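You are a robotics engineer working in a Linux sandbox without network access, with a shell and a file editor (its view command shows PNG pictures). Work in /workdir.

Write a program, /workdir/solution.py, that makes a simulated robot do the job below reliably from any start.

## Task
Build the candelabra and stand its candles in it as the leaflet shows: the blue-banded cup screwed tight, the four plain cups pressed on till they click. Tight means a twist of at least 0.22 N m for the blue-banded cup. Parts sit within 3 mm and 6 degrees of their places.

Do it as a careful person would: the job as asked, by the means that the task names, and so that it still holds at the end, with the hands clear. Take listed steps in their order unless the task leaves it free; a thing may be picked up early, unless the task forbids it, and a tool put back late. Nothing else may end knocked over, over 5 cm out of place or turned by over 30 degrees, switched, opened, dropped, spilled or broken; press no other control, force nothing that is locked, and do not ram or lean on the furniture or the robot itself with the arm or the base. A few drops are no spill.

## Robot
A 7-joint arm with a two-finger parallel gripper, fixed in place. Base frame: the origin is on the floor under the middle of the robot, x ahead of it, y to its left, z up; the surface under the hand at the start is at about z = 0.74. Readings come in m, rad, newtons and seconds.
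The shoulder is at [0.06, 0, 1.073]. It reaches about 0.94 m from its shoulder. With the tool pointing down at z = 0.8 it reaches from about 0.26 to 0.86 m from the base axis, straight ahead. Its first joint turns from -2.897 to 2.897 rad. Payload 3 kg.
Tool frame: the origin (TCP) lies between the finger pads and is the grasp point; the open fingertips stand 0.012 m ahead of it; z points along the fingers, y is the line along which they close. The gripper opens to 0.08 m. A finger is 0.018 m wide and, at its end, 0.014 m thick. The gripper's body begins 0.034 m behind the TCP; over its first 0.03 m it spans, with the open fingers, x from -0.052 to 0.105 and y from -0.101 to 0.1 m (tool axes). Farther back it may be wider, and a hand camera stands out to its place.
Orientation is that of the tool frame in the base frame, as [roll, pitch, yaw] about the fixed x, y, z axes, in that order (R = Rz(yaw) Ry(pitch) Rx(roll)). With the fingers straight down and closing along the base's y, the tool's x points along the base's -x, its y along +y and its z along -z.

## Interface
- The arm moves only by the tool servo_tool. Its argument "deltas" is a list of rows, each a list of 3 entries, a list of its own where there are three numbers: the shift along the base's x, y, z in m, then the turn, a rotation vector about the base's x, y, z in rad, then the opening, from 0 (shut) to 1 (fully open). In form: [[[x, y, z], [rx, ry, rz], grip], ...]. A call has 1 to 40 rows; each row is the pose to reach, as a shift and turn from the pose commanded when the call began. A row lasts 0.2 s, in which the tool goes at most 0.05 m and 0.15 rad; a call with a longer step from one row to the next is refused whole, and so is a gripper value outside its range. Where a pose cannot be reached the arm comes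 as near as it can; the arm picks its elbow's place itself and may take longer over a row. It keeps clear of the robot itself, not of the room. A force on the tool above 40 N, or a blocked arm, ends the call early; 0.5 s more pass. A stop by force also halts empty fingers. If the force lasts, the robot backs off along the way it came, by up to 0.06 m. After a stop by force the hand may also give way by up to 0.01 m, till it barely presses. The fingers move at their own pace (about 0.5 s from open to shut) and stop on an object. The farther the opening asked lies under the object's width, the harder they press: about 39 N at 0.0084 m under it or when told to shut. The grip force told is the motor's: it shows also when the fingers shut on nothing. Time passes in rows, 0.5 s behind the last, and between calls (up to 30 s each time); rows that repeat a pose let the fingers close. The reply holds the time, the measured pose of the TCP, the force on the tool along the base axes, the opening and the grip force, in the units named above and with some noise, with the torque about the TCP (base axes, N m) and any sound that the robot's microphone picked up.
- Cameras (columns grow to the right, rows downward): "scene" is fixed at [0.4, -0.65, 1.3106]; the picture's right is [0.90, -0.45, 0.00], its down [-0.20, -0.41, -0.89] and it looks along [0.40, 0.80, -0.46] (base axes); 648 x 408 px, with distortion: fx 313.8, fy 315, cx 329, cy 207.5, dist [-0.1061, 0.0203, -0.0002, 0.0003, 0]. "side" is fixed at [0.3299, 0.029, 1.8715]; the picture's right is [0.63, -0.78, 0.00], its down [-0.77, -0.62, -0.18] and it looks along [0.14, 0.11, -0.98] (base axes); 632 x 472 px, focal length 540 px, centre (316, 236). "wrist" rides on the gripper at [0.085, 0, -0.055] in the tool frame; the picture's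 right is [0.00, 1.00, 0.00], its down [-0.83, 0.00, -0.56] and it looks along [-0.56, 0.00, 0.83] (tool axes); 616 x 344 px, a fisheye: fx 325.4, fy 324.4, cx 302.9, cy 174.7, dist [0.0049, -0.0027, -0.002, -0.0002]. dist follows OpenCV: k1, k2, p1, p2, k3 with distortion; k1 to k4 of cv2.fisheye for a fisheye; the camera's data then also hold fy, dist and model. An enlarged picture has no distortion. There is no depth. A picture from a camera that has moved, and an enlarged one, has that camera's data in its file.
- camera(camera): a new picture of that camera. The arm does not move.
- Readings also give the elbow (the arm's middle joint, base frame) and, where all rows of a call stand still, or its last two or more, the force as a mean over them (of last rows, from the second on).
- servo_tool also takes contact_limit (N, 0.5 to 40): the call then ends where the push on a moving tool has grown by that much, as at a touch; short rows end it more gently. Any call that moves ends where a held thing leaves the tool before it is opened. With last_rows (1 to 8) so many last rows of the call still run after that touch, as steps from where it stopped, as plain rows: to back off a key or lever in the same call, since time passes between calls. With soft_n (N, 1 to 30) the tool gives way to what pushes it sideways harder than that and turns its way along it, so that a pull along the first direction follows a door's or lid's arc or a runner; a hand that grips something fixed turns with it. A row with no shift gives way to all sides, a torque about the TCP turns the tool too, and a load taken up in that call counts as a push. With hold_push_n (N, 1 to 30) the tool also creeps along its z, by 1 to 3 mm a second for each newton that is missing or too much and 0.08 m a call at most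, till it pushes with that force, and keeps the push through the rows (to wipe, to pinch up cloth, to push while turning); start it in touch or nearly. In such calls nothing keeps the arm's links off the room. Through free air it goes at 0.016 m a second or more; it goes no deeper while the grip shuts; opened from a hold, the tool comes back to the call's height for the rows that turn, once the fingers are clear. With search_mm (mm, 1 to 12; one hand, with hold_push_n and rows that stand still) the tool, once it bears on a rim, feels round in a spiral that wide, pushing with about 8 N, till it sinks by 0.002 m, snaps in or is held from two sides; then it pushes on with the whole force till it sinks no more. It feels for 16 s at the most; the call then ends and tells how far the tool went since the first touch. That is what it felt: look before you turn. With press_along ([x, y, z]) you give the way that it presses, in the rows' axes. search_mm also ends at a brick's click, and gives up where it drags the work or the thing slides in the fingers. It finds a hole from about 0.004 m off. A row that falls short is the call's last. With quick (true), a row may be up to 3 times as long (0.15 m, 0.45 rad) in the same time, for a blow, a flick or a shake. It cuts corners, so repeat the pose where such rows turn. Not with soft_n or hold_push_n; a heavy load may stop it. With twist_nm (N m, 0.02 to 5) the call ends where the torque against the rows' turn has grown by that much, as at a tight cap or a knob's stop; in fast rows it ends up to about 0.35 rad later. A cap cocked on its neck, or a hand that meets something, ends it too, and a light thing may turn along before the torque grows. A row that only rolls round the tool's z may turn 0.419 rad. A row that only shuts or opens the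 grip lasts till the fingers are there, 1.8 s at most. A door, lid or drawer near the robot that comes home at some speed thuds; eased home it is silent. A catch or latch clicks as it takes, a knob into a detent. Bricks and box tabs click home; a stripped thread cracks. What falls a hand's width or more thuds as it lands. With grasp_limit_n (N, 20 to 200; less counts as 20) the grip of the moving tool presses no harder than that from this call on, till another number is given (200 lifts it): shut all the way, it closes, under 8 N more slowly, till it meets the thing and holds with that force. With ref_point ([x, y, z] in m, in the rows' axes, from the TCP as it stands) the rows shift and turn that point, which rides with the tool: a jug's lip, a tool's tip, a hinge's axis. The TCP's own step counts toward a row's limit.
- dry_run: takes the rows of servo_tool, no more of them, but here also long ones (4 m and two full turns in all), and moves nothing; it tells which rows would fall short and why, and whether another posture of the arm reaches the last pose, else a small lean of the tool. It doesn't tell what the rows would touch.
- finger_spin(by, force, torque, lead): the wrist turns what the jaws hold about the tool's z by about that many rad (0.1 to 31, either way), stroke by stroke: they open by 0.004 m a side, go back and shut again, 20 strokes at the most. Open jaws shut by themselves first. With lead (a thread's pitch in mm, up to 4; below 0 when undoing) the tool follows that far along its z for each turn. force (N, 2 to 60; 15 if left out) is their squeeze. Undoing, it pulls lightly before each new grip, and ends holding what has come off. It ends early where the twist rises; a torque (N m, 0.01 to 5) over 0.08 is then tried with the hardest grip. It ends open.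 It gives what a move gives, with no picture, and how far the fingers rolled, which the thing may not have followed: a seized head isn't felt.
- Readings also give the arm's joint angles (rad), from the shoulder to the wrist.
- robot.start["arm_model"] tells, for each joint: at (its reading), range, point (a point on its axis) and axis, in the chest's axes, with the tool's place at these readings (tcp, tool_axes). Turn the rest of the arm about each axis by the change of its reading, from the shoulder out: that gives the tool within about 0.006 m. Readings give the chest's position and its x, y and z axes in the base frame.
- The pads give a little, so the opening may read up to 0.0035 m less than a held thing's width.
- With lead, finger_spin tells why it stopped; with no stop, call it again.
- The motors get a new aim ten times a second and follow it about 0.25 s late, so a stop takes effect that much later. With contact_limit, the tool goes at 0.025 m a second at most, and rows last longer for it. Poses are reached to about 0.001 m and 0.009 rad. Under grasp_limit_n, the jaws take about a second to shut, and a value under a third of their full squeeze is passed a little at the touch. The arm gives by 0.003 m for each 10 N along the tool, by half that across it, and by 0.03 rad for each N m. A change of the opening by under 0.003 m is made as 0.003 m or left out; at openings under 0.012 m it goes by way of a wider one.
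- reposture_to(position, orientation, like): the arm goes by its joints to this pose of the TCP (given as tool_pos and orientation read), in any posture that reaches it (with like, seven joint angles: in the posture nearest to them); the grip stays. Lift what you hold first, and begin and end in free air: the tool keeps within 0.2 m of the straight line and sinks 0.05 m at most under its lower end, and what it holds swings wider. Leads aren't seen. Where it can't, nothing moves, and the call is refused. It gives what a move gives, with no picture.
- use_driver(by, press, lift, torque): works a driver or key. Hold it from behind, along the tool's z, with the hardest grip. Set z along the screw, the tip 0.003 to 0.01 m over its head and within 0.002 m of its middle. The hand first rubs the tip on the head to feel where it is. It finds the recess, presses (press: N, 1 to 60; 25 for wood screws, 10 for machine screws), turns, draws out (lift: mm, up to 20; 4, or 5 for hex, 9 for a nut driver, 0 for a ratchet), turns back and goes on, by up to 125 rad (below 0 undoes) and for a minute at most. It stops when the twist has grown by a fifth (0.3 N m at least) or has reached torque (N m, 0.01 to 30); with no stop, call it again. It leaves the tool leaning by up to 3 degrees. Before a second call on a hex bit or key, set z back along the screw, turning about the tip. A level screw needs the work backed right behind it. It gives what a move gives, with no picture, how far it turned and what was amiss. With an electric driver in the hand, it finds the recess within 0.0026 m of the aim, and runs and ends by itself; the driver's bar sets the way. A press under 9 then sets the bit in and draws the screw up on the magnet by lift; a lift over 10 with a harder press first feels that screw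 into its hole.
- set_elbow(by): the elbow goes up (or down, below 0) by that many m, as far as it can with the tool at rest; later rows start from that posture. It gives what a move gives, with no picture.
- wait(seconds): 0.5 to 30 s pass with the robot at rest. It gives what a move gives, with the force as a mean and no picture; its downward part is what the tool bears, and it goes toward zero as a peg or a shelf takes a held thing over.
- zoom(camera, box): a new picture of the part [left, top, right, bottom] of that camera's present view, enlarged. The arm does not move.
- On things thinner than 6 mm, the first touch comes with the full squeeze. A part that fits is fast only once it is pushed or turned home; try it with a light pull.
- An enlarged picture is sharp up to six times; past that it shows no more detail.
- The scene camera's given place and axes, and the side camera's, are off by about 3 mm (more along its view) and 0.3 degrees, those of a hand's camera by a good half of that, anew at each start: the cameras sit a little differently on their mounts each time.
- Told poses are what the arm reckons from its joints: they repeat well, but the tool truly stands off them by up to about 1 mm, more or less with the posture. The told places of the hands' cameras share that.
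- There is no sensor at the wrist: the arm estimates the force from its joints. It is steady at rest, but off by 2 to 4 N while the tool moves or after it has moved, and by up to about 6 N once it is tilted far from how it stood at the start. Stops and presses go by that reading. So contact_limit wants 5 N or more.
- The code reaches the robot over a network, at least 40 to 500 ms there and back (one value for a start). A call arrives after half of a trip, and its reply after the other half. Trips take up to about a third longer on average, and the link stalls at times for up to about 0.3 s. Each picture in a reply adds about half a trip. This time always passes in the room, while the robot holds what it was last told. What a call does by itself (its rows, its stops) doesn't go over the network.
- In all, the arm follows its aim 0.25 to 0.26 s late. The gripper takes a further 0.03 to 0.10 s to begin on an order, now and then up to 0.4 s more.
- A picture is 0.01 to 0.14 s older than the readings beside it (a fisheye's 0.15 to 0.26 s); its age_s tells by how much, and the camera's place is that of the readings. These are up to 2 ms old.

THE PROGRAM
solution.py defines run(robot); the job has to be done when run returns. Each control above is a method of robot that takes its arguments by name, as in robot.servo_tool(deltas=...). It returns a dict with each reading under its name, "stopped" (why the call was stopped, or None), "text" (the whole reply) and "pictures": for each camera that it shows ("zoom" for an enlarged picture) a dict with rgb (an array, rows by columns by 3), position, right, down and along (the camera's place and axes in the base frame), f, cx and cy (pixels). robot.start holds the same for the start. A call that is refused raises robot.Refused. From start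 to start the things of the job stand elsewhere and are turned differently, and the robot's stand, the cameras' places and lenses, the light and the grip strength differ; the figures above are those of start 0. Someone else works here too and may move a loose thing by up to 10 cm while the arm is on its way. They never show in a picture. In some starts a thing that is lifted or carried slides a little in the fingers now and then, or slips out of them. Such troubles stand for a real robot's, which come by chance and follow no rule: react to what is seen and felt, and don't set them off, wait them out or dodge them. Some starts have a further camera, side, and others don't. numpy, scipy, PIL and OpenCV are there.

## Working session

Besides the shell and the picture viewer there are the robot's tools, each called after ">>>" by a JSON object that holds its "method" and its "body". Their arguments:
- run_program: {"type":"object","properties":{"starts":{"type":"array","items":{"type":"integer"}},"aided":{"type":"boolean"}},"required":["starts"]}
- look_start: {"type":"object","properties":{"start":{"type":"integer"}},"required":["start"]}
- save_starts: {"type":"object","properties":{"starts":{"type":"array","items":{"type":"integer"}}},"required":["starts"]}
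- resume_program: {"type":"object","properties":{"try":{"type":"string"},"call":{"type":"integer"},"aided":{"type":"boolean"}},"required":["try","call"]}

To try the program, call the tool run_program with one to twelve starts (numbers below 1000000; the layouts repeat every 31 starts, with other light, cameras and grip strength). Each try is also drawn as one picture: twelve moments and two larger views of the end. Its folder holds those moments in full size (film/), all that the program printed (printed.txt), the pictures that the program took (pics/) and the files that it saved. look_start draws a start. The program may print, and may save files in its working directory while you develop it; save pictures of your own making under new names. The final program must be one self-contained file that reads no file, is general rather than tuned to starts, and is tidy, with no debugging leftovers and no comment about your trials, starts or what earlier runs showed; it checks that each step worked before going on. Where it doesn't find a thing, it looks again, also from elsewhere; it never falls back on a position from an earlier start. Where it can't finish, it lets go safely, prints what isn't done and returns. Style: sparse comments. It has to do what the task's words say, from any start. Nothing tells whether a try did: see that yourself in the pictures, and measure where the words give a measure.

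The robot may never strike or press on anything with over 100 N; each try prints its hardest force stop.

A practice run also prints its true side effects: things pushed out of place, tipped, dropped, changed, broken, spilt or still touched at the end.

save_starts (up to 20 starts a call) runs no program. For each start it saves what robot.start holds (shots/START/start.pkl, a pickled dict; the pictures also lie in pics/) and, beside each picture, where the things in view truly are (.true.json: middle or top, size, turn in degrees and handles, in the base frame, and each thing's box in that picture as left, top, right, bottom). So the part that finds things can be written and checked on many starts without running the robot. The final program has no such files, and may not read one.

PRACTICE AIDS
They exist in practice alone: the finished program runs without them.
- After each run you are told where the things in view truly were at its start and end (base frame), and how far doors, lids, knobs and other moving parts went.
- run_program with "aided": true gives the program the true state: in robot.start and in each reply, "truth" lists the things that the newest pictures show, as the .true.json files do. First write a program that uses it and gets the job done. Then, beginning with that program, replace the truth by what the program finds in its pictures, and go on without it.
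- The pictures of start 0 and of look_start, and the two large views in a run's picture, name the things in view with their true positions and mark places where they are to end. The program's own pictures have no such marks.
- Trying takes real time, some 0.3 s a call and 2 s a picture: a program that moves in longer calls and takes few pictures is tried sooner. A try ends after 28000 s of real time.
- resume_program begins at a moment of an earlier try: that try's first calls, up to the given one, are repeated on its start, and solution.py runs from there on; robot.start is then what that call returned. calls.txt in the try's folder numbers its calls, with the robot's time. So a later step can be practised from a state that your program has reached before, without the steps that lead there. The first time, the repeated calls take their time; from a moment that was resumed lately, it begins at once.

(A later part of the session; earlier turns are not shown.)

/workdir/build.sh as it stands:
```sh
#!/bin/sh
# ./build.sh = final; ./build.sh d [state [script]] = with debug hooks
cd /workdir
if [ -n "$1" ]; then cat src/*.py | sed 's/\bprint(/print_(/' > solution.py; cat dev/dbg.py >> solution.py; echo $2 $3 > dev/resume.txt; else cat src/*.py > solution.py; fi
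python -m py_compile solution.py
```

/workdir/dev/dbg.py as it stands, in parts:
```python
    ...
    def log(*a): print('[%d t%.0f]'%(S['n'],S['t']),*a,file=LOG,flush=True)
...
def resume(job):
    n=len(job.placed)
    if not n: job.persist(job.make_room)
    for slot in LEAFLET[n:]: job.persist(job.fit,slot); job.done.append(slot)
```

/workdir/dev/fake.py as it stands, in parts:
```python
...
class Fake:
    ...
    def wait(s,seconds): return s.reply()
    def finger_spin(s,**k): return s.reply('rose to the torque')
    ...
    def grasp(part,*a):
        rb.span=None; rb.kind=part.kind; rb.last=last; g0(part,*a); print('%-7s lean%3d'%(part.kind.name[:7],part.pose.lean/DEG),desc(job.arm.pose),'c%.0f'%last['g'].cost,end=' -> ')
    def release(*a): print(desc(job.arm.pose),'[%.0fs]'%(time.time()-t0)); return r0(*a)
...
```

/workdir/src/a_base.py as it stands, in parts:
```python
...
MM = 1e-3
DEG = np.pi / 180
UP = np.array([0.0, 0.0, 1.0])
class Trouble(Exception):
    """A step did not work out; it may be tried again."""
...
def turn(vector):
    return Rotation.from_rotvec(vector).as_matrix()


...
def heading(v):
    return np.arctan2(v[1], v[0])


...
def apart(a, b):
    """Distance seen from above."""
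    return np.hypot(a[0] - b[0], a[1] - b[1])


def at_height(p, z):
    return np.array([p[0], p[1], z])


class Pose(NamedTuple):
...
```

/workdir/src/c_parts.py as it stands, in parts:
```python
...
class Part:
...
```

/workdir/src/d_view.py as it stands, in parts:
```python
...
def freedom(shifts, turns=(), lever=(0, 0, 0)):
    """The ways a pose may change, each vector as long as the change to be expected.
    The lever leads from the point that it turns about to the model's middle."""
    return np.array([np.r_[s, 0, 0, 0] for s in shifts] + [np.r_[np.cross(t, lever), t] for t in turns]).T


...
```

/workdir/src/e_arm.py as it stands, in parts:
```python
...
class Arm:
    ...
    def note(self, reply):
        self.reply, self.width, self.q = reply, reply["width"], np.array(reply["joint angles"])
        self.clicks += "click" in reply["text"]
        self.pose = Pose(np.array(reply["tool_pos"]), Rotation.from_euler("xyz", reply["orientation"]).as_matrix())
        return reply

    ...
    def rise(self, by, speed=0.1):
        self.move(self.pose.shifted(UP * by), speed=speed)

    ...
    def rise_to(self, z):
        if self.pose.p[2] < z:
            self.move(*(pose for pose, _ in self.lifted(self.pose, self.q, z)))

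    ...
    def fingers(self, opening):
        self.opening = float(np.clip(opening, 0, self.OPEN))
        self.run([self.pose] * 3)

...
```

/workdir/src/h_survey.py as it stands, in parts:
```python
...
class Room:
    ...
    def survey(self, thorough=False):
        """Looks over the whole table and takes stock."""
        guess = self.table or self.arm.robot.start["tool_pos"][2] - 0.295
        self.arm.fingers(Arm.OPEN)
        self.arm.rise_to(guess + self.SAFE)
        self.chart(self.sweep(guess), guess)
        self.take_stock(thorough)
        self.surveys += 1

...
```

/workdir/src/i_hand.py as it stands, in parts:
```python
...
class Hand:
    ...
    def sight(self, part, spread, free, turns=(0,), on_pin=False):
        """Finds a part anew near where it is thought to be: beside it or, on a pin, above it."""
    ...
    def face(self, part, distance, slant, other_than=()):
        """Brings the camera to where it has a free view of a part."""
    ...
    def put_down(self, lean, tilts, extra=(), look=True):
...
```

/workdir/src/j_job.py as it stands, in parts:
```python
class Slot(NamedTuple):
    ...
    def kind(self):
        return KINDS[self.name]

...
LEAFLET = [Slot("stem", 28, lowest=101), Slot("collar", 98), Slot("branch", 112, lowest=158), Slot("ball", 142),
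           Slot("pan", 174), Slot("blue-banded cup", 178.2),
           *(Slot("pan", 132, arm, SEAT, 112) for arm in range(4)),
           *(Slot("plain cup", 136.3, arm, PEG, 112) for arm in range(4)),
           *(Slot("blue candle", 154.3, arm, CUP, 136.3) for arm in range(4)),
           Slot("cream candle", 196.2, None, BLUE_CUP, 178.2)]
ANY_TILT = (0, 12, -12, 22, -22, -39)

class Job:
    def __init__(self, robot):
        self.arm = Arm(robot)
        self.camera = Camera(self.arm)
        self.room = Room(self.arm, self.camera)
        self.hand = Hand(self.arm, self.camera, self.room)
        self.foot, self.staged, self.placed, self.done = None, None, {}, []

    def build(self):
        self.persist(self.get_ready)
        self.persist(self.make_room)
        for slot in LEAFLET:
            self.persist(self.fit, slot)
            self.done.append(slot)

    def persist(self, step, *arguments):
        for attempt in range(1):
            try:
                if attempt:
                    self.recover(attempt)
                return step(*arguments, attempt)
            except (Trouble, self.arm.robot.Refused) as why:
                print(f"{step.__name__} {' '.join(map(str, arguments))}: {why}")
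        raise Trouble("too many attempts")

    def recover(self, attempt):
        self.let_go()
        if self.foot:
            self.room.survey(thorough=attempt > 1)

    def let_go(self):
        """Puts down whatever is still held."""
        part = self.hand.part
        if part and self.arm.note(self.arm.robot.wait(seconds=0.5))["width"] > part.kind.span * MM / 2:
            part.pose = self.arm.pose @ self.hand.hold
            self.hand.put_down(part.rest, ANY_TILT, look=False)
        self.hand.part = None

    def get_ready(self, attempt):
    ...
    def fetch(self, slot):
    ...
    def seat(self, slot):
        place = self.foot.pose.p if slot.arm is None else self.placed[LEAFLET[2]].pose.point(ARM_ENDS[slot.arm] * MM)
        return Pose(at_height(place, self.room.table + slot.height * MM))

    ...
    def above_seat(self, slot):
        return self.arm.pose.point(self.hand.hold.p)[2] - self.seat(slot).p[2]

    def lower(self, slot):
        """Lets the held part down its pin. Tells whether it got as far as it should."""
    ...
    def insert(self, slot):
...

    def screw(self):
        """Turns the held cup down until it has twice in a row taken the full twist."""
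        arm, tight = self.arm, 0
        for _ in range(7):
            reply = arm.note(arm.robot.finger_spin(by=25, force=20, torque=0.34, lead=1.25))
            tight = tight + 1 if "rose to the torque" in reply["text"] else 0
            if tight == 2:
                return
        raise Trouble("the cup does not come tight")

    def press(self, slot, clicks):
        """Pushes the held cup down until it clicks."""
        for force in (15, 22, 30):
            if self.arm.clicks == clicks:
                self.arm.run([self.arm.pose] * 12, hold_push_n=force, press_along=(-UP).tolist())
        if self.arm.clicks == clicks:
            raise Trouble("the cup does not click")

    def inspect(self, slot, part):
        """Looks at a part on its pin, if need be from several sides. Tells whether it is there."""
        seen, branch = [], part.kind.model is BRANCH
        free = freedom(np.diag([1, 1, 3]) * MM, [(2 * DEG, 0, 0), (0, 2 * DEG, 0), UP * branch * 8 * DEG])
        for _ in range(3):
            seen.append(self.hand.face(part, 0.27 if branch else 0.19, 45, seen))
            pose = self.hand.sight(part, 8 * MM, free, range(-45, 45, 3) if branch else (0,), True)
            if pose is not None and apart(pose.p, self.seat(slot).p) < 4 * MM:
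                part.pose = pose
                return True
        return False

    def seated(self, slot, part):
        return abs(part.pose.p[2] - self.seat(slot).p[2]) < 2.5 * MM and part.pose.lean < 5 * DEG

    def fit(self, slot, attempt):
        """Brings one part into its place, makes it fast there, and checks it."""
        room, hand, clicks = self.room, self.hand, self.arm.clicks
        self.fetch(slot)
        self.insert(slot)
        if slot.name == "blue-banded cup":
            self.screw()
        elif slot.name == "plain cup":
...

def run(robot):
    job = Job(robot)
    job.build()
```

View /tmp/a.png

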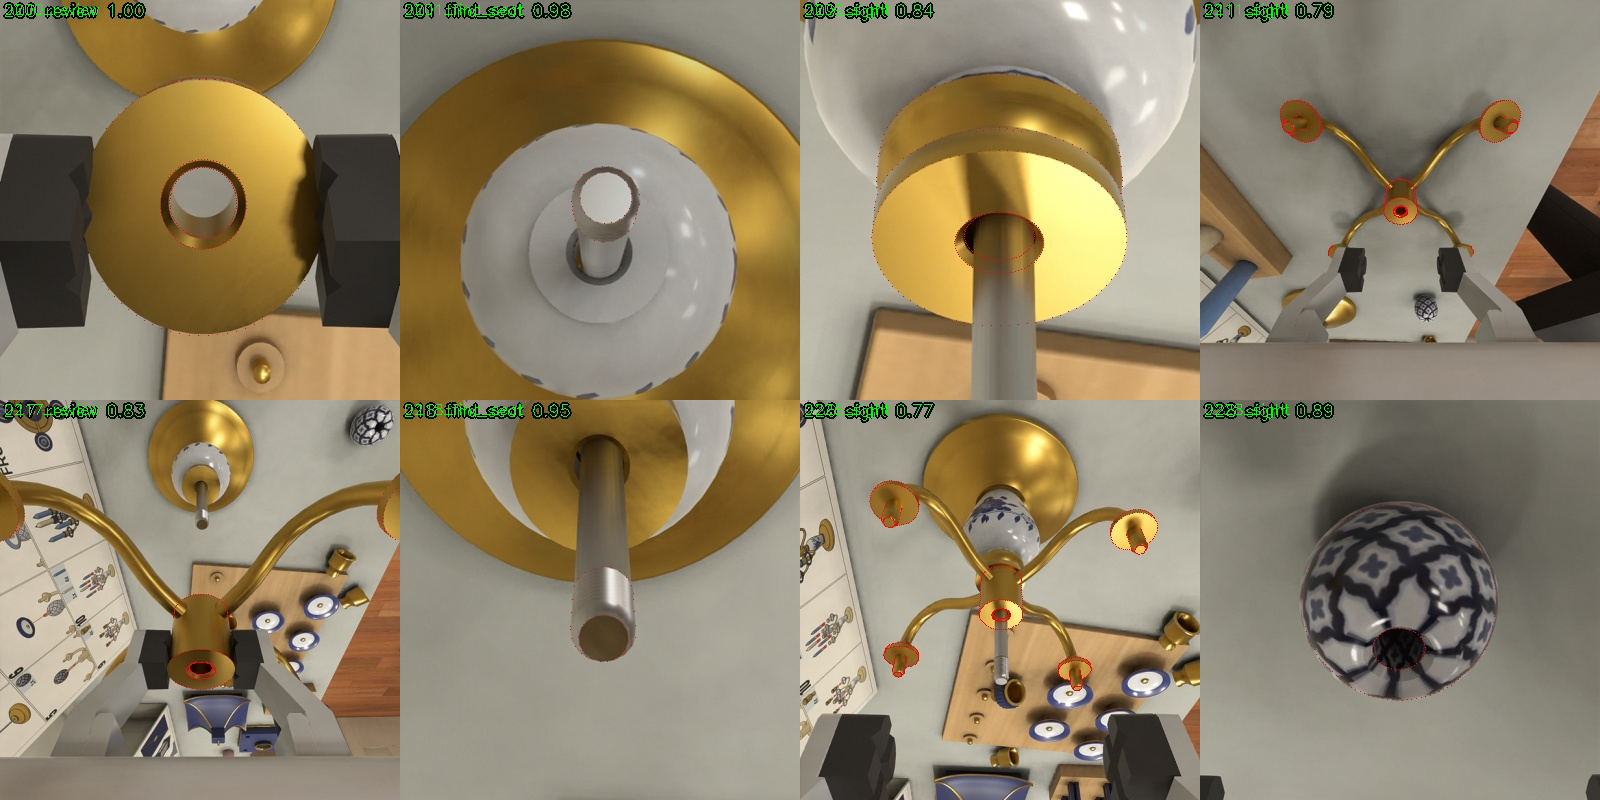

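```bash
cd /workdir && python - <<'EOF'
import re
p='src/j_job.py'; s=open(p).read()
s=s.replace('''        self.foot, self.staged, self.placed, self.done = None, None, {}, []

    def build(self):
        self.persist(self.get_ready)
        self.persist(self.make_room)
        for slot in LEAFLET:
            self.persist(self.fit, slot)
            self.done.append(slot)

    def persist(self, step, *arguments):
        for attempt in range(1):
            try:
                if attempt:
                    self.recover(attempt)
                return step(*arguments, attempt)
            except (Trouble, self.arm.robot.Refused) as why:
                print(f"{step.__name__} {' '.join(map(str, arguments))}: {why}")
        raise Trouble("too many attempts")

    def recover(self, attempt):
        self.let_go()
        if self.foot:
            self.room.survey(thorough=attempt > 1)

    def let_go(self):
        """Puts down whatever is still held."""
        part = self.hand.part
        if part and self.arm.note(self.arm.robot.wait(seconds=0.5))["width"] > part.kind.span * MM / 2:
            part.pose = self.arm.pose @ self.hand.hold
            self.hand.put_down(part.rest, ANY_TILT, look=False)
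        self.hand.part = None
''','''        self.foot, self.staged, self.placed, self.fast, self.done = None, None, {}, set(), []

    def build(self):
        self.persist(self.get_ready)
        self.persist(self.make_room)
        for slot in LEAFLET:
            self.persist(self.fit, slot)
            self.done.append(slot)

    def persist(self, step, *arguments):
        for attempt in range(self.ATTEMPTS):
            try:
                if attempt:
                    self.recover(attempt)
                return step(*arguments, attempt)
            except (Trouble, self.arm.robot.Refused) as why:
                print(*(f"{argument}:" for argument in arguments), why)
        raise Trouble("too many attempts")

    def recover(self, attempt):
        self.let_go()
        if self.foot:
            self.room.survey(thorough=attempt > 1)

    def let_go(self):
        """Puts down whatever is still held."""
        arm, hand = self.arm, self.hand
        arm.note(arm.robot.wait(seconds=0.5))
        if hand.part and arm.width > hand.part.kind.span * MM / 2:
            hand.part.pose = arm.pose @ hand.hold
            hand.put_down(hand.part.rest, ANY_TILT, look=False)
        elif hand.part:
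            hand.release()
''')
s=s.replace('''class Job:
    def __init__''','''class Job:
    ATTEMPTS = 7

    def __init__''')
a=s.index('    def screw(self):'); b=s.index('def run(robot):')
s=s[:a]+'''    def screw(self):
        """Turns the held cup down until it has twice in a row taken the full twist."""
        arm, tight = self.arm, 0
        for _ in range(7):
            reply = arm.note(arm.robot.finger_spin(by=25, force=20, torque=0.34, lead=1.25))
            tight = tight + 1 if "rose to the torque" in reply["text"] else 0
            if tight == 2:
                return True
        return False

    def press(self, clicks):
        """Pushes the held cup down until it clicks."""
        for force in (15, 22, 30):
            if self.arm.clicks == clicks:
                self.arm.run([self.arm.pose] * 12, hold_push_n=force, press_along=(-UP).tolist())
        return self.arm.clicks > clicks

    def enter(self, slot, part):
        """Notes that a part is on its pin or, without a part, that the pin is empty."""
        self.placed[slot] = part
        self.room.built = [self.foot, *filter(None, self.placed.values())]

    def inspect(self, slot):
        """Looks at a part on its pin, if need be from several sides. Tells whether it is there."""
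        part, seen, branch = self.placed.get(slot) or Part(slot.kind, self.seat(slot)), [], slot.name == "branch"
        free = freedom(np.diag([1, 1, 3]) * MM, [(2 * DEG, 0, 0), (0, 2 * DEG, 0), UP * branch * 8 * DEG])
        self.enter(slot, part)
        for _ in range(3):
            seen.append(self.hand.face(part, 0.27 if branch else 0.19, 45, seen))
            pose = self.hand.sight(part, 8 * MM, free, range(-45, 45, 3) if branch else (0,), True)
            if pose is not None and apart(pose.p, self.seat(slot).p) < 4 * MM:
                part.pose = pose
                return True
        self.enter(slot, None)
        return False

    def finished(self, slot):
        pose = self.placed[slot].pose
        return slot in self.fast and abs(pose.p[2] - self.seat(slot).p[2]) < 2.5 * MM and pose.lean < 5 * DEG

    def lacking(self, slot):
        """Whether too few parts lie about for this place and those after it."""
        needed = sum(other.name == slot.name for other in LEAFLET[LEAFLET.index(slot):])
        return sum(part.kind is slot.kind for part in self.room.loose) < needed

    def retake(self, slot):
        """Grips a part that is on its pin but not home, and sets it on again."""
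        part = self.placed[slot]
        self.enter(slot, None)
        self.room.loose.append(part)
        self.hand.grasp(part, part.kind.tilts)
        if "cup" in slot.name:
            self.lower(slot)
        else:
            self.arm.rise(slot.depth + 0.03 - self.above_seat(slot), 0.04)
            self.insert(slot)

    def fit(self, slot, attempt):
        """Brings one part into its place, makes it fast there, and checks it."""
        clicks = self.arm.clicks
        if "cup" not in slot.name:
            self.fast.add(slot)
        if attempt and self.lacking(slot) and self.inspect(slot):
            if self.finished(slot):
                return
            self.retake(slot)
        else:
            self.enter(slot, None)
            self.fetch(slot)
            self.insert(slot)
        try:
            if slot.name == "blue-banded cup" and self.screw() or slot.name == "plain cup" and self.press(clicks):
                self.fast.add(slot)
        finally:
            part = self.hand.release()
            part.pose = Pose(self.seat(slot).p, turn(UP * heading(part.pose.R[:, 0])))
            self.enter(slot, part)
        if not (self.inspect(slot) and self.finished(slot)):
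            raise Trouble("it is not home yet")
        if slot.name == "blue-banded cup":
            self.inspect(LEAFLET[2])


def run(robot):
    job = Job(robot)
    job.build()
'''
open(p,'w').write(s)
p='src/h_survey.py'; s=open(p).read()
s=s.replace('''        self.arm.fingers(Arm.OPEN)
        self.arm.rise_to(guess + self.SAFE)
''','''        self.arm.rise_to(guess + self.SAFE)
        self.arm.fingers(Arm.OPEN)
''')
open(p,'w').write(s)
EOF
cat dev/state.py; sed -i 's/n=len(job.placed)/job.fast=getattr(job,"fast",set(job.placed)); n=len(job.done)+(len(job.placed)>len(job.done) and job.placed[LEAFLET[len(job.done)]] is not None); job.done=LEAFLET[:n]/' dev/dbg.py; sed -i "s/odd=\[l for l in r\['text'\].split('\\\\n') if not l.startswith((/odd=[l for l in r['text'].split('\\\\n') if not l.startswith(('joints allow',/" dev/dbg.py; grep -n "odd=" dev/dbg.py | cut -c1-150; ./build.sh d /workdir/runs/026_start2/state_0226.pkl
```

```text
import pickle as _pk
def _names():
    g={('g',k):v for k,v in globals().items() if isinstance(v,(type,Shape,Group)) and getattr(v,'__module__','')==Pose.__module__}
    g.update({('k',k):v for k,v in KINDS.items()})
    return g
def dump_state(obj,path,robot=None):
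    ids={id(v):k for k,v in _names().items()}
    class P(_pk.Pickler):
        def persistent_id(self,o):
            if o is robot and robot is not None: return ('robot','')
            if type(o).__name__=='function' and '<locals>' in o.__qualname__: return ('none','')
            if isinstance(o,list) and o and isinstance(o[0],tuple) and len(o[0])==2 and isinstance(o[0][1],dict) and 'grain' in o[0][1]: return ('none','')
            if isinstance(o,dict) and 'pictures' in o and 'text' in o: return ('none','')
            return ids.get(id(o))
    with open(path,'wb') as f: P(f).dump(obj)
def load_state(path,robot=None):
    g=_names(); g[('robot','')]=robot; g[('none','')]=None
    class U(_pk.Unpickler):
        def persistent_load(self,k): return g[tuple(k)]
    with open(path,'rb') as f: return U(f).load()
19:                odd=[l for l in r['text'].split('\n') if not l.startswith(('joints allow','time','tool_pos','orient','contact_f','torque','width','
```

>>> {"method": "resume_program", "body": {"try": "026_start2", "call": 226, "aided": true}}

```text
start 2: the program ran to its end; ended at 2964 s after 1342 calls; force stops 0; side effects: none; picture: runs/027_start2/film.png
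truly, at the start (base frame, m): candelabra foot middle [0.537, 0.437, 0.834], turned -7.0 degrees; china stem middle [0.716, -0.009, 0.775], turned 73.0 degrees; brass collar middle [0.384, 0.384, 0.747], turned 120.0 degrees; four-armed branch middle [0.612, 0.159, 0.765], turned 0.0 degrees; china ball middle [0.429, 0.285, 0.756], turned 168.0 degrees; drip pan middle [0.138, 0.597, 0.765], turned -52.0 degrees; blue taper candle middle [0.76, 0.288, 0.796], turned -35.0 degrees; drip pan middle [0.192, 0.529, 0.765], turned -52.0 degrees; blue taper candle middle [0.803, 0.258, 0.796], turned -35.0 degrees; drip pan middle [0.246, 0.461, 0.765], turned -52.0 degrees; blue taper candle middle [0.847, 0.228, 0.796], turned -35.0 degrees; drip pan middle [0.226, 0.612, 0.765], turned -52.0 degrees; blue taper candle middle [0.672, 0.348, 0.796], turned -35.0 degrees; drip pan middle [0.281, 0.543, 0.765], turned -52.0 degrees; cream taper candle middle [0.716, 0.318, 0.796], turned -35.0 degrees; plain brass cup middle [0.405, 0.461, 0.754], turned 172.0 degrees
truly, at the end (base frame, m): candelabra foot middle [0.541, 0.433, 0.834], turned -5.0 degrees; china stem middle [0.542, 0.433, 0.803], turned 73.0 degrees; brass collar middle [0.541, 0.434, 0.845], turned 112.0 degrees; four-armed branch middle [0.541, 0.433, 0.861], turned 0.0 degrees; china ball middle [0.541, 0.433, 0.898], turned -172.0 degrees; drip pan middle [0.629, 0.434, 0.877], turned 19.0 degrees; blue taper candle middle [0.76, 0.288, 0.796], turned -35.0 degrees; drip pan middle [0.454, 0.432, 0.877], turned -27.0 degrees; blue taper candle middle [0.803, 0.258, 0.796], turned -35.0 degrees; drip pan middle [0.541, 0.433, 0.919], turned -52.0 degrees; blue taper candle middle [0.847, 0.228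, 0.796], turned -35.0 degrees; drip pan middle [0.542, 0.345, 0.877], turned 24.0 degrees; blue taper candle middle [0.672, 0.348, 0.796], turned -35.0 degrees; drip pan middle [0.542, 0.521, 0.877], turned -74.0 degrees; cream taper candle middle [0.716, 0.318, 0.796], turned -35.0 degrees; plain brass cup middle [0.629, 0.433, 0.895], turned -146.0 degrees
[233] ball in the middle: the part slipped out of the fingers
[319] ball in the middle: the part slipped out of the fingers
[471] blue-banded cup in the middle: the part slipped out of the fingers
[573] blue-banded cup in the middle: a pose was out of reach
[800] plain cup on arm 1: it is not home yet
[899] plain cup on arm 1: it is not home yet
[1032] plain cup on arm 1: it is not home yet
[1173] plain cup on arm 1: it is not home yet
[1298] plain cup on arm 1: it is not home yet
[1424] plain cup on arm 1: it is not home yet
[1568] plain cup on arm 1: it is not home yet
STOP 1568 Trouble('too many attempts') ['           ~^^^^^^^^^^^^^', '  File "solution.py", line 1360, in persist', '    raise Trouble("too many attempts")']
```

```bash
cd /workdir && grep -v "^\[[0-9]* t[0-9]*\]     " runs/027_start2/log.txt | cut -c1-330 | head -190
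```

```text
[229 t420] sight ball 0.91 (429.4 285.4 1.0) lean 0.3@79 [ 0.4  0.7 -0. ]
[232 t428] GRASP ball (429.8 286.0 21.3) f165 t0 w36.3 q [ 0.4  0.5  0.2  2.5 -0.3  0.3 -2. ]
[233 t429]   <servo_tool> stopped in row 5: the held thing left the tool; the commanded pose is now the measured one F [-0.6  0.5  1.5] z57.0 w0.0
[233 t429] PRINT ball in the middle: the part slipped out of the fingers
[233 t429] RECOVER (1,)
[234 t430] RELEASE (429.0 285.7 56.8) f165 t-0 part (429.0 285.6 36.8) lean 0.4@78 w0.0 q [ 0.4  0.3  0.2  2.5 -0.2  0.3 -2. ]
[313 t536] SURVEY table 0.7405 {'pan': 5, 'plain cup': 4, 'ball': 1, 'blue-banded cup': 1, 'blue candle': 4, 'cream candle': 1} cpu 16
[315 t545] sight ball 0.85 (428.6 285.9 0.6) lean 0.4@41 [-1.4  1.5  0.1]
[318 t552] GRASP ball (429.3 286.0 20.5) f75 t0 w35.9 q [ 0.9  0.5 -0.2  2.4  0.4  0.3 -0.9]
[319 t553]   <servo_tool> stopped in row 5: the held thing left the tool; the commanded pose is now the measured one F [0.2 0.7 1.8] z62.6 w0.0
[319 t553] PRINT ball in the middle: the part slipped out of the fingers
[319 t553] RECOVER (2,)
[320 t554] RELEASE (428.0 286.1 62.6) f75 t0 part (427.8 286.1 42.6) lean 0.6@3 w0.0 q [ 1.   0.3 -0.3  2.5  0.3  0.4 -0.9]
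[423 t705] SURVEY table 0.7405 {'pan': 5, 'plain cup': 4, 'ball': 1, 'blue-banded cup': 1, 'blue candle': 4, 'cream candle': 1} cpu 41
[425 t713] sight ball 0.88 (431.3 285.3 1.0) lean 0.1@32 [ 2. -0.  0.]
[428 t720] GRASP ball (431.1 285.5 21.5) f75 t-0 w34.0 q [ 1.   0.5 -0.2  2.4  0.4  0.3 -0.9]
[431 t727] review 0.77 d [-0.5  0.1  0.6] turn [-0.1 -1.7  0. ] w34.0
[432 t727] seat 1.00 (536.8 437.2 142.5) lean 0.0@0 [-0.5 -0.1  0. ]
[433 t729] lower from (537.7 437.3 195.7) lean 0.0@-83
[436 t737]   <servo_tool> stopped in row 5: the force on the tool changed by as much as was asked; the commanded pose now lies on the row's line, as far along as the tool got F [-0.1 -0.3  2.4] z168.7 w34.0
[436 t737] lowered False 5.6 (537.7 437.3 148.1) lean 0.0@-83 F [-0.1 -0.3  2.4]
[439 t742] review 0.77 d [-0.2 -0.   4.9] turn [ 0.  -0.5  0. ] w34.0
[440 t742] seat 0.99 (537.1 437.2 142.5) lean 0.0@0 [-0.1 -0.1  0. ]
[441 t744] lower from (537.5 437.0 195.9) lean 0.0@106
[444 t752] lowered True 1.0 (537.4 437.7 143.5) lean 0.0@119 F [-0.9 -0.5  4.4]
[444 t752] RELEASE (537.4 438.1 169.0) f73 t-2 part (537.4 437.7 143.5) lean 0.0@119 w34.0 q [ 1.1  0.5 -0.4  1.8  0.2  0.9 -0.7]
[448 t758] sight ball 0.78 (536.9 437.3 142.6) lean 0.4@-33 [-0.3 -0.   0.2]
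[448 t758] == done fit ball in the middle table 0.7405
[450 t766] sight pan 0.99 (245.8 461.1 20.3) lean 0.1@76 [-0.5  0.9 -1.4]
[453 t773] GRASP pan (245.9 461.6 31.3) f75 t-0 w54.8 q [ 1.3  0.5 -0.1  2.4  0.2  0.3 -0.2]
[456 t779] review 0.98 d [ 0.2  0.  -0.2] turn [-0.1 -0.   0. ] w54.8
[457 t779] seat 0.95 (537.0 437.2 174.5) lean 0.0@0 [-0.2 -0.1  0. ]
[458 t782] lower from (537.3 437.5 195.8) lean 1.0@24
[461 t788] lowered True -0.3 (536.9 437.2 174.2) lean 1.0@33 F [ 0.  -0.1  4.1]
[461 t788] RELEASE (537.0 437.4 185.5) f72 t-0 part (536.9 437.2 174.2) lean 1.0@33 w54.8 q [ 1.   0.5 -0.3  1.8  0.2  0.9 -0.6]
[465 t794] sight pan 0.98 (536.6 436.7 174.6) lean 0.0@134 [-0.6 -0.6  0.1]
[465 t794] == done fit pan in the middle table 0.7405
[467 t800] sight blue-banded cup 0.83 (326.9 619.8 17.9) lean 67.6@-81 [ 0.3  1.5 -3. ]
[470 t807] GRASP blue-banded cup (330.3 597.4 29.8) f114 t0 w36.6 q [ 1.2  0.8 -0.1  1.8  0.1  0.6 -0.9]
[471 t809]   <servo_tool> stopped in row 8: the held thing left the tool; the commanded pose is now the measured one F [0.4 0.2 2. ] z85.1 w0.0
[471 t809] PRINT blue-banded cup in the middle: the part slipped out of the fingers
[471 t809] RECOVER (1,)
[472 t810] RELEASE (330.1 597.3 84.9) f114 t0 part (320.6 618.4 72.4) lean 67.8@-66 w0.0 q [ 1.2  0.7 -0.1  1.8  0.1  0.7 -0.9]
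[551 t932] SURVEY table 0.7405 {'pan': 4, 'plain cup': 4, 'blue-banded cup': 1, 'blue candle': 4, 'cream candle': 1} cpu 77
[553 t939] sight blue-banded cup 0.77 (327.9 605.3 10.0) lean 0.3@-116 [-0.7  1.6 -0.8]
[556 t947] GRASP blue-banded cup (328.4 605.6 40.8) f45 t0 w35.5 q [ 1.   0.8  0.2  1.7 -0.2  0.7  0.5]
[559 t953] review 0.92 d [-0.5  0.   1. ] turn [-0.1  0.1 -0. ] w35.5
[560 t953] seat 1.00 (536.9 437.0 178.7) lean 0.0@0 [-0.3 -0.3  0. ]
[561 t956] lower from (537.2 437.1 195.2) lean 0.0@-116
[564 t962]   <servo_tool> stopped in row 5: the force on the tool changed by as much as was asked; the commanded pose now lies on the row's line, as far along as the tool got F [0.1 0.1 2.4] z216.3 w35.2
[564 t962] lowered True 5.6 (537.0 437.4 184.3) lean 0.0@-137 F [0.1 0.1 2.4]
[565 t1027]   <finger_spin> fingers rolled: 17.977 | strokes: 7 F [ 0.  -0.4  2.6] z213.3 w54.4
[566 t1096]   <finger_spin> fingers rolled: 15.708 | strokes: 6 F [ 1.3 -0.7  3. ] z211.6 w54.4
[567 t1163]   <finger_spin> fingers rolled: 4.206 | strokes: 9 F [-1.5 -0.5  1.7] z214.5 w54.0
[568 t1191]   <finger_spin> fingers rolled: 0.035 | strokes: 5 | stopped: the arm has no room for the strokes F [-1.6 -0.7  1.8] z214.5 w34.0
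[569 t1222]   <finger_spin> fingers rolled: 0.035 | strokes: 5 | stopped: the arm has no room for the strokes F [-1.6 -0.6  1.7] z214.6 w34.0
[570 t1251]   <finger_spin> fingers rolled: 0.035 | strokes: 5 | stopped: the arm has no room for the strokes F [-1.5 -0.6  1.7] z214.6 w34.0
[571 t1283]   <finger_spin> fingers rolled: 0.035 | strokes: 5 | stopped: the arm has no room for the strokes F [-1.6 -0.5  1.8] z214.6 w34.0
[571 t1283] RELEASE (536.8 437.2 214.6) f-115 t-0 part (536.4 436.7 182.6) lean 0.0@-4 w34.0 q [ 1.8  1.3 -1.6  1.7  1.3  1.6  2.1]
[573 t1286]   <servo_tool> out of reach, approached as far as the arm can: row 4 (row 4: joint 7 at its end (1 is at the shoulder); short by 0.011 m and 0.0 rad) F [-0.7 -0.8  0.8] z252.4 w45.9
[573 t1286] PRINT blue-banded cup in the middle: a pose was out of reach
[573 t1286] RECOVER (2,)
[684 t1446] SURVEY table 0.7405 {'pan': 4, 'plain cup': 4, 'ball': 1, 'blue candle': 4, 'cream candle': 1} cpu 108
[686 t1451] sight blue-banded cup 0.86 (537.0 437.4 178.8) lean 0.2@-164 [-0.2  0.1  0.1]
[688 t1454] sight blue-banded cup 0.81 (536.8 437.5 179.1) lean 0.4@-144 [-0.2  0.   0.3]
[691 t1461] GRASP blue-banded cup (536.6 437.0 207.3) f45 t-0 w35.5 q [ 0.6  0.4  0.2  1.8 -0.1  0.9  0. ]
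[691 t1461] lower from (536.6 437.1 179.3) lean 0.3@-102
[692 t1462] lowered True 0.6 (536.6 437.1 179.3) lean 0.3@-102 F [-1.4 -1.8  6.2]
[693 t1498]   <finger_spin> fingers rolled: 2.827 | strokes: 5 | stopped: the twist at the wrist rose to the torque asked for F [1.4 0.1 0.5] z207.5 w55.1
[694 t1510]   <finger_spin> fingers rolled: 0.017 | strokes: 2 | stopped: the twist at the wrist rose to the torque asked for F [-0.4 -0.2  0.7] z207.4 w52.2
[694 t1510] RELEASE (537.2 437.2 207.4) f59 t0 part (537.4 437.4 179.4) lean 0.6@-123 w52.2 q [ 0.5  0.4  0.3  1.8 -0.1  0.9 -0.2]
[698 t1516] sight blue-banded cup 0.88 (537.2 437.0 178.9) lean 0.2@-167 [ 0.  -0.3  0.2]
[700 t1519] sight branch 0.55 (538.0 436.8 111.3) lean 0.2@105 [ 0.4 -0.1 -0.1]
[700 t1519] == done fit blue-banded cup in the middle table 0.7405
[702 t1527] sight pan 0.99 (138.2 597.6 20.5) lean 0.2@82 [-0.8  0.6 -1.5]
[705 t1534] GRASP pan (138.3 597.5 31.4) f75 t0 w54.8 q [ 1.   0.7  0.4  2.  -0.5  0.6  0.5]
[708 t1542] review 0.95 d [-0.4 -0.1 -0.5] turn [ 0.6  0.2 -0. ] w54.8
[709 t1542] seat 0.96 (625.6 427.9 132.5) lean 0.0@0 [0.  0.2 0. ]
[710 t1545] lower from (625.2 428.5 154.0) lean 0.9@-120
[713 t1552] lowered True 1.1 (625.2 428.1 133.5) lean 0.9@176 F [-1.4 -0.8  6.7]
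[713 t1552] RELEASE (625.5 427.9 144.5) f142 t0 part (625.2 428.1 133.5) lean 0.9@176 w54.4 q [ 0.3  0.8  0.5  1.5 -0.4  1.  -1.6]
[717 t1558] sight pan 0.98 (625.9 428.4 132.0) lean 0.4@148 [ 0.4  0.7 -0.5]
[717 t1558] == done fit pan on arm 1 table 0.7405
[719 t1565] sight pan 1.00 (280.9 543.1 20.4) lean 0.3@170 [-0.2  1.2 -1.5]
[722 t1573] GRASP pan (281.1 543.4 32.0) f150 t0 w54.4 q [ 0.7  0.7  0.5  2.  -0.6  0.6 -1. ]
[725 t1579] review 0.98 d [-0.5 -0.1 -0.1] turn [ 0.7 -0.  -0. ] w54.4
[726 t1579] seat 0.99 (547.0 524.2 132.5) lean 0.0@0 [-0.1 -0.2  0. ]
[727 t1582] lower from (546.9 524.8 153.7) lean 0.0@76
[730 t1588] lowered True -0.3 (547.2 524.8 132.1) lean 0.0@113 F [-0.1 -0.9  4.5]
[730 t1588] RELEASE (547.5 524.4 143.5) f122 t0 part (547.2 524.8 132.1) lean 0.0@113 w54.4 q [ 0.5  0.8  0.5  1.5 -0.4  1.  -1.1]
[734 t1596] sight pan 1.00 (547.8 524.8 131.9) lean 0.2@-175 [ 0.7  0.4 -0.6]
[734 t1596] == done fit pan on arm 2 table 0.7405
[736 t1602] sight pan 1.00 (192.3 529.5 20.5) lean 0.4@-146 [-0.2  0.6 -1.4]
[739 t1610] GRASP pan (192.0 529.2 32.3) f-165 t0 w53.3 q [ 0.7  0.7  0.6  2.2 -0.7  0.5 -1.6]
[742 t1616] review 0.98 d [-0.1 -0.   0.5] turn [0.  0.3 0. ] w53.3
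[743 t1616] seat 0.98 (450.4 446.1 132.5) lean 0.0@0 [-0.1  0.2  0. ]
[744 t1619] lower from (449.9 445.2 153.8) lean 0.0@-136
[747 t1625] lowered True -0.4 (449.7 445.5 132.1) lean 0.0@-136 F [-0.2 -1.4  4.9]
[747 t1625] RELEASE (449.8 445.5 144.1) f-146 t0 part (449.7 445.5 132.1) lean 0.0@-136 w53.3 q [ 0.1  0.5  0.8  2.  -0.5  0.8 -2.5]
[751 t1632] sight pan 0.98 (450.3 445.8 132.1) lean 0.4@-118 [-0.3 -0.1 -0.4]
[751 t1632] == done fit pan on arm 3 table 0.7405
[753 t1638] sight pan 0.98 (226.3 612.7 20.2) lean 0.4@-106 [-0.3  1.4 -1.5]
[756 t1645] GRASP pan (226.1 613.1 32.0) f-120 t-0 w52.9 q [ 0.7  0.9  0.7  1.8 -0.8  0.8 -2.4]
[760 t1660] review 0.95 d [-0.7 -0.5  0.4] turn [ 3.1  0.  -0. ] w52.2
[761 t1660] seat 0.99 (528.7 349.6 132.5) lean 0.0@0 [-0.2  0.3  0. ]
[762 t1663] lower from (529.3 349.3 153.3) lean 0.0@-112
[765 t1669]   <servo_tool> stopped in row 6: the force on the tool changed by as much as was asked; the commanded pose now lies on the row's line, as far along as the tool got F [ 0.3 -2.   2. ] z144.3 w52.2
[765 t1669] lowered True -0.1 (529.5 349.7 132.4) lean 0.0@-112 F [ 0.3 -2.   2. ]
[765 t1669] RELEASE (528.9 350.1 144.3) f-53 t0 part (529.5 349.7 132.4) lean 0.0@-112 w52.2 q [ 0.5  0.4  0.2  2.1 -0.1  0.6  1.7]
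[769 t1676] sight pan 1.00 (529.1 349.8 132.2) lean 0.2@-25 [ 0.2  0.5 -0.3]
[769 t1676] == done fit pan on arm 4 table 0.7405
[771 t1685] sight plain cup 0.94 (784.8 154.4 13.5) lean 86.6@-80 [-0.   0.  -0.8]
[774 t1692] GRASP plain cup (789.2 129.7 17.1) f100 t30 w30.0 q [-0.2  1.2  0.4  1.2  0.1  0.9 -1.8]
[777 t1700] review 1.00 d [ 0.3  0.  -0.6] turn [-0.  -0.2 -0. ] w30.0
[779 t1704] RELEASE (657.6 128.8 25.5) f160 t-57 part (659.8 128.1 0.4) lean 1.0@-153 w30.0 q [ 0.7  0.7 -0.4  2.  -2.2  0.5 -0.2]
[783 t1713] sight plain cup 0.92 (660.3 127.8 0.7) lean 0.1@-18 [ 0.6 -0.3  0.2]
[786 t1720] GRASP plain cup (659.7 127.5 27.2) f165 t-0 w30.0 q [ 0.1  0.7  0.1  1.9 -0.1  0.5 -2.6]
[789 t1727] review 0.93 d [ 0.   0.  -0.5] turn [-0.  -0.2 -0. ] w30.0
[790 t1727] seat 1.00 (625.5 428.1 136.8) lean 0.0@0 [-0.   0.4  0. ]
[791 t1730] lower from (625.4 427.5 153.6) lean 0.9@19
[793 t1735] lowered True 1.1 (625.6 427.9 137.9) lean 0.9@15 F [-0.9 -0.3  5. ]
[794 t1738]   <servo_tool>  F [-2.  -0.7 13.5] z164.1 w30.0
[795 t1741]   <servo_tool> heard: snap F [-5.8 -4.1 20.8] z162.9 w30.0
[796 t1744]   <servo_tool>  F [-4.8 -4.4 29.3] z162.5 w30.0
[796 t1744] RELEASE (627.2 428.6 162.5) f160 t-1 part (627.5 428.7 136.0) lean 1.1@-151 w30.0 q [ 0.5  0.7  0.2  1.5 -0.2  0.9 -2. ]
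[800 t1751] sight plain cup 0.97 (626.9 428.8 136.7) lean 0.0@-169 [ 1.3  1.  -0. ]
[800 t1751] PRINT plain cup on arm 1: it is not home yet
[800 t1751] RECOVER (1,)
[884 t1860] SURVEY table 0.7405 {'plain cup': 3, 'blue candle': 4, 'cream candle': 1} cpu 153
[886 t1868] sight plain cup 0.95 (626.6 428.7 136.6) lean 0.1@-157 [-0.3 -0.1 -0.1]
[888 t1871] sight plain cup 0.93 (626.5 428.8 136.7) lean 0.2@-114 [-0.1  0.2  0.1]
[891 t1878] GRASP plain cup (626.3 428.7 163.3) f135 t0 w28.9 q [ 0.8  0.7 -0.2  1.5  0.2  1.  -1.8]
[891 t1878] lower from (626.2 428.9 136.3) lean 0.5@-55
[892 t1880] lowered True -0.5 (626.2 428.9 136.3) lean 0.5@-55 F [-2.  -2.5  1.1]
[893 t1883]   <servo_tool>  F [-5.5 -5.1 15.8] z163.2 w28.9
[894 t1886]   <servo_tool>  F [-5.9 -6.  21.8] z163.3 w28.9
[895 t1889]   <servo_tool>  F [-4.  -5.4 29. ] z159.0 w28.9
[895 t1889] RELEASE (629.7 429.8 159.0) f135 t0 part (629.9 430.3 132.0) lean 1.1@-108 w28.9 q [ 0.8  0.7 -0.2  1.5  0.2  0.9 -1.8]
[899 t1896] sight plain cup 0.97 (627.4 429.6 136.5) lean 0.0@-132 [ 1.9  1.9 -0.3]
[899 t1896] PRINT plain cup on arm 1: it is not home yet
[899 t1896] RECOVER (2,)
[903 t1901] REFUSED reposture_to it found no way there; nothing moved
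[1017 t2089] SURVEY table 0.7405 {'plain cup': 3, 'blue candle': 4, 'cream candle': 1} cpu 196
[1019 t2094] sight plain cup 0.91 (626.9 429.9 136.4) lean 0.1@27 [-0.5  0.3 -0.1]
[1021 t2098] sight plain cup 0.93 (626.7 429.7 136.4) lean 0.1@-73 [-0.3 -0.1  0. ]
[1024 t2105] GRASP plain cup (626.1 429.2 163.7) f30 t-0 w28.9 q [ 0.6  0.7  0.   1.5 -0.   1.   0.1]
[1024 t2105] lower from (626.0 429.1 136.7) lean 0.3@59
[1025 t2106] lowered True -0.2 (626.1 429.1 136.6) lean 0.2@73 F [-1.6 -1.6  5.7]
[1026 t2110]   <servo_tool>  F [-5.1 -4.3 14.1] z163.6 w28.9
[1027 t2113]   <servo_tool>  F [-4.5 -4.6 21.2] z163.5 w28.9
[1028 t2116]   <servo_tool>  F [-4.8 -4.1 28.7] z154.1 w28.1
[1028 t2116] RELEASE (628.4 430.7 154.1) f30 t1 part (628.7 430.9 127.1) lean 0.8@-148 w28.1 q [ 0.6  0.7  0.   1.5 -0.   0.9  0.1]
[1032 t2122] sight plain cup 0.87 (626.1 429.2 137.7) lean 0.2@-137 [0.5 1.5 1. ]
[1032 t2122] PRINT plain cup on arm 1: it is not home yet
[1032 t2122] RECOVER (3,)
[1158 t2315] SURVEY table 0.7405 {'plain cup': 3, 'blue candle': 4, 'cream candle': 1} cpu 238
[1160 t2319] sight plain cup 0.96 (626.4 430.3 136.7) lean 0.1@-24 [ 0.3  1.1 -1.1]
[1162 t2323] sight plain cup 0.93 (627.0 430.6 136.5) lean 0.1@-108 [ 0.7  0.3 -0.2]
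[1165 t2330] GRASP plain cup (627.0 430.4 163.6) f-45 t0 w29.2 q [ 0.7  0.7 -0.1  1.5  0.1  1.   1.4]
[1165 t2330] lower from (627.1 430.4 136.6) lean 0.3@-178
[1166 t2331] lowered True -0.2 (627.1 430.4 136.6) lean 0.2@-167 F [-1.8 -2.   6.1]
[1167 t2334]   <servo_tool>  F [-5.3 -4.6 16.2] z163.5 w29.2
[1168 t2337]   <servo_tool>  F [-6.7 -5.5 22.2] z163.3 w29.2
[1169 t2340]   <servo_tool>  F [-4.8 -4.9 25.9] z158.7 w28.9
[1169 t2340] RELEASE (628.7 431.0 158.7) f-45 t0 part (629.0 431.2 131.7) lean 0.9@-143 w28.9 q [ 0.7  0.7 -0.1  1.5  0.1  0.9  1.4]
[1173 t2347] sight plain cup 0.93 (627.4 431.1 136.1) lean 0.2@-16 [ 1.8  3.4 -0.6]
[1173 t2347] PRINT plain cup on arm 1: it is not home yet
[1173 t2347] RECOVER (4,)
[1281 t2512] SURVEY table 0.7405 {'plain cup': 3, 'blue candle': 4, 'cream candle': 1} cpu 278
[1283 t2519] sight plain cup 0.95 (627.9 430.6 135.9) lean 0.1@173 [ 0.5 -0.4 -0.2]
[1285 t2522] sight plain cup 0.93 (628.0 430.8 136.5) lean 0.2@-129 [0.1 0.1 0.6]
[1288 t2530] GRASP plain cup (628.0 430.6 163.7) f135 t0 w29.2 q [ 0.8  0.7 -0.2  1.5  0.1  1.  -1.8]
[1288 t2530] lower from (627.9 430.6 136.7) lean 0.1@-46
[1289 t2531] lowered True -0.1 (627.9 430.5 136.7) lean 0.1@-46 F [-0.9  0.5  3.4]
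[1290 t2534]   <servo_tool>  F [-4.4 -2.2 15.2] z163.6 w29.2
[1291 t2537]   <servo_tool>  F [-5.6 -3.4 21.6] z163.3 w29.2
[1292 t2540]   <servo_tool>  F [-5.6 -5.4 29.8] z159.5 w28.9
[1292 t2540] RELEASE (630.2 431.3 159.5) f135 t0 part (630.4 431.6 132.5) lean 0.8@-125 w28.9 q [ 0.8  0.7 -0.2  1.5  0.1  0.9 -1.8]
[1296 t2547] sight plain cup 0.95 (628.8 431.3 136.6) lean 0.1@-141 [ 3.2  3.6 -0.2]
[1298 t2551] sight plain cup 0.84 (627.8 429.4 138.6) lean 0.5@-99 [2.2 1.7 1.8]
[1298 t2551] PRINT plain cup on arm 1: it is not home yet
[1298 t2551] RECOVER (5,)
[1409 t2720] SURVEY table 0.7405 {'plain cup': 3, 'blue candle': 4, 'cream candle': 1} cpu 322
[1411 t2725] sight plain cup 0.92 (627.7 430.3 137.5) lean 0.2@-122 [-0.1  0.9 -1. ]
[1413 t2729] sight plain cup 0.93 (628.3 431.1 137.2) lean 0.2@-110 [ 0.6  0.8 -0.3]
[1416 t2736] GRASP plain cup (628.1 431.0 163.5) f45 t0 w30.0 q [ 0.7  0.7 -0.1  1.5  0.1  1.  -0.2]
[1416 t2736] lower from (628.1 431.2 136.5) lean 0.4@-105
[1417 t2738] lowered True -0.3 (628.0 431.2 136.5) lean 0.4@-105 F [-0.9 -1.2  4. ]
[1418 t2741]   <servo_tool>  F [-5.1 -4.6 15.8] z163.4 w30.0
[1419 t2744]   <servo_tool>  F [-5.7 -3.8 21.9] z163.3 w30.0
```

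```bash
cd /workdir
cat > dev/x1.py <<'EOF'
arm,hand,room=job.arm,job.hand,job.room
ball=[p for p in room.loose if p.kind.name=='ball'][0]
def tb():
    r=proxy.zoom(camera='wrist',box=[200,100,400,300])
    return [(t.get('middle'),t.get('turn')) for t in r.get('truth',[]) if 'ball' in str(t.get('name'))] or r.get('truth',[])[:1]
for k in range(4):
    hand.grasp(ball,(0,))
    log('force',arm.reply['grip_force'],arm.width,tb())
    arm.note(proxy.wait(seconds=1)); log('after wait',arm.reply['grip_force'],arm.width)
    try:
        for dz in (3,3,4,5,5,10,20):
            arm.rise(dz*MM,.06); log('z %.1f'%(arm.pose.p[2]*1e3-740),arm.reply['grip_force'],arm.width,tb())
        arm.rise(-50*MM,.04)
    except Dropped: log('dropped')
    hand.release(); ball.pose=Pose(at_height(ball.pose.p,room.table)); room.loose.append(ball)
EOF
./build.sh d /workdir/runs/026_start2/state_0226.pkl /workdir/dev/x1.py
```

```text
(no output)
```

>>> {"method": "resume_program", "body": {"try": "026_start2", "call": 226, "aided": true}}

```text
start 2: the program ran to its end; ended at 532 s after 97 calls; force stops 0; side effects: none; picture: runs/028_start2/film.png
truly, at the start (base frame, m): candelabra foot middle [0.537, 0.437, 0.834], turned -7.0 degrees; china stem middle [0.716, -0.009, 0.775], turned 73.0 degrees; brass collar middle [0.384, 0.384, 0.747], turned 120.0 degrees; four-armed branch middle [0.612, 0.159, 0.765], turned 0.0 degrees; china ball middle [0.429, 0.285, 0.756], turned 168.0 degrees; drip pan middle [0.138, 0.597, 0.765], turned -52.0 degrees; blue taper candle middle [0.76, 0.288, 0.796], turned -35.0 degrees; drip pan middle [0.192, 0.529, 0.765], turned -52.0 degrees; blue taper candle middle [0.803, 0.258, 0.796], turned -35.0 degrees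; drip pan middle [0.246, 0.461, 0.765], turned -52.0 degrees; blue taper candle middle [0.847, 0.228, 0.796], turned -35.0 degrees; drip pan middle [0.226, 0.612, 0.765], turned -52.0 degrees; blue taper candle middle [0.672, 0.348, 0.796], turned -35.0 degrees; drip pan middle [0.281, 0.543, 0.765], turned -52.0 degrees; cream taper candle middle [0.716, 0.318, 0.796], turned -35.0 degrees; plain brass cup middle [0.405, 0.461, 0.754], turned 172.0 degrees
truly, at the end (base frame, m): candelabra foot middle [0.537, 0.437, 0.834], turned -7.0 degrees; china stem middle [0.538, 0.437, 0.803], turned 71.0 degrees; brass collar middle [0.537, 0.438, 0.845], turned 109.0 degrees; four-armed branch middle [0.537, 0.436, 0.861], turned -3.0 degrees; china ball middle [0.43, 0.284, 0.756], turned 168.0 degrees; drip pan middle [0.138, 0.597, 0.765], turned -52.0 degrees; blue taper candle middle [0.76, 0.288, 0.796], turned -35.0 degrees; drip pan middle [0.192, 0.529, 0.765], turned -52.0 degrees; blue taper candle middle [0.803, 0.258, 0.796], turned -35.0 degrees; drip pan middle [0.246, 0.461, 0.765], turned -52.0 degrees; blue taper candle middle [0.847, 0.228, 0.796], turned -35.0 degrees; drip pan middle [0.226, 0.612, 0.765], turned -52.0 degrees; blue taper candle middle [0.672, 0.348, 0.796], turned -35.0 degrees; drip pan middle [0.281, 0.543, 0.765], turned -52.0 degrees; cream taper candle middle [0.716, 0.318, 0.796], turned -35.0 degrees; plain brass cup middle [0.788, 0.136, 0.754], turned -172.0 degrees
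```

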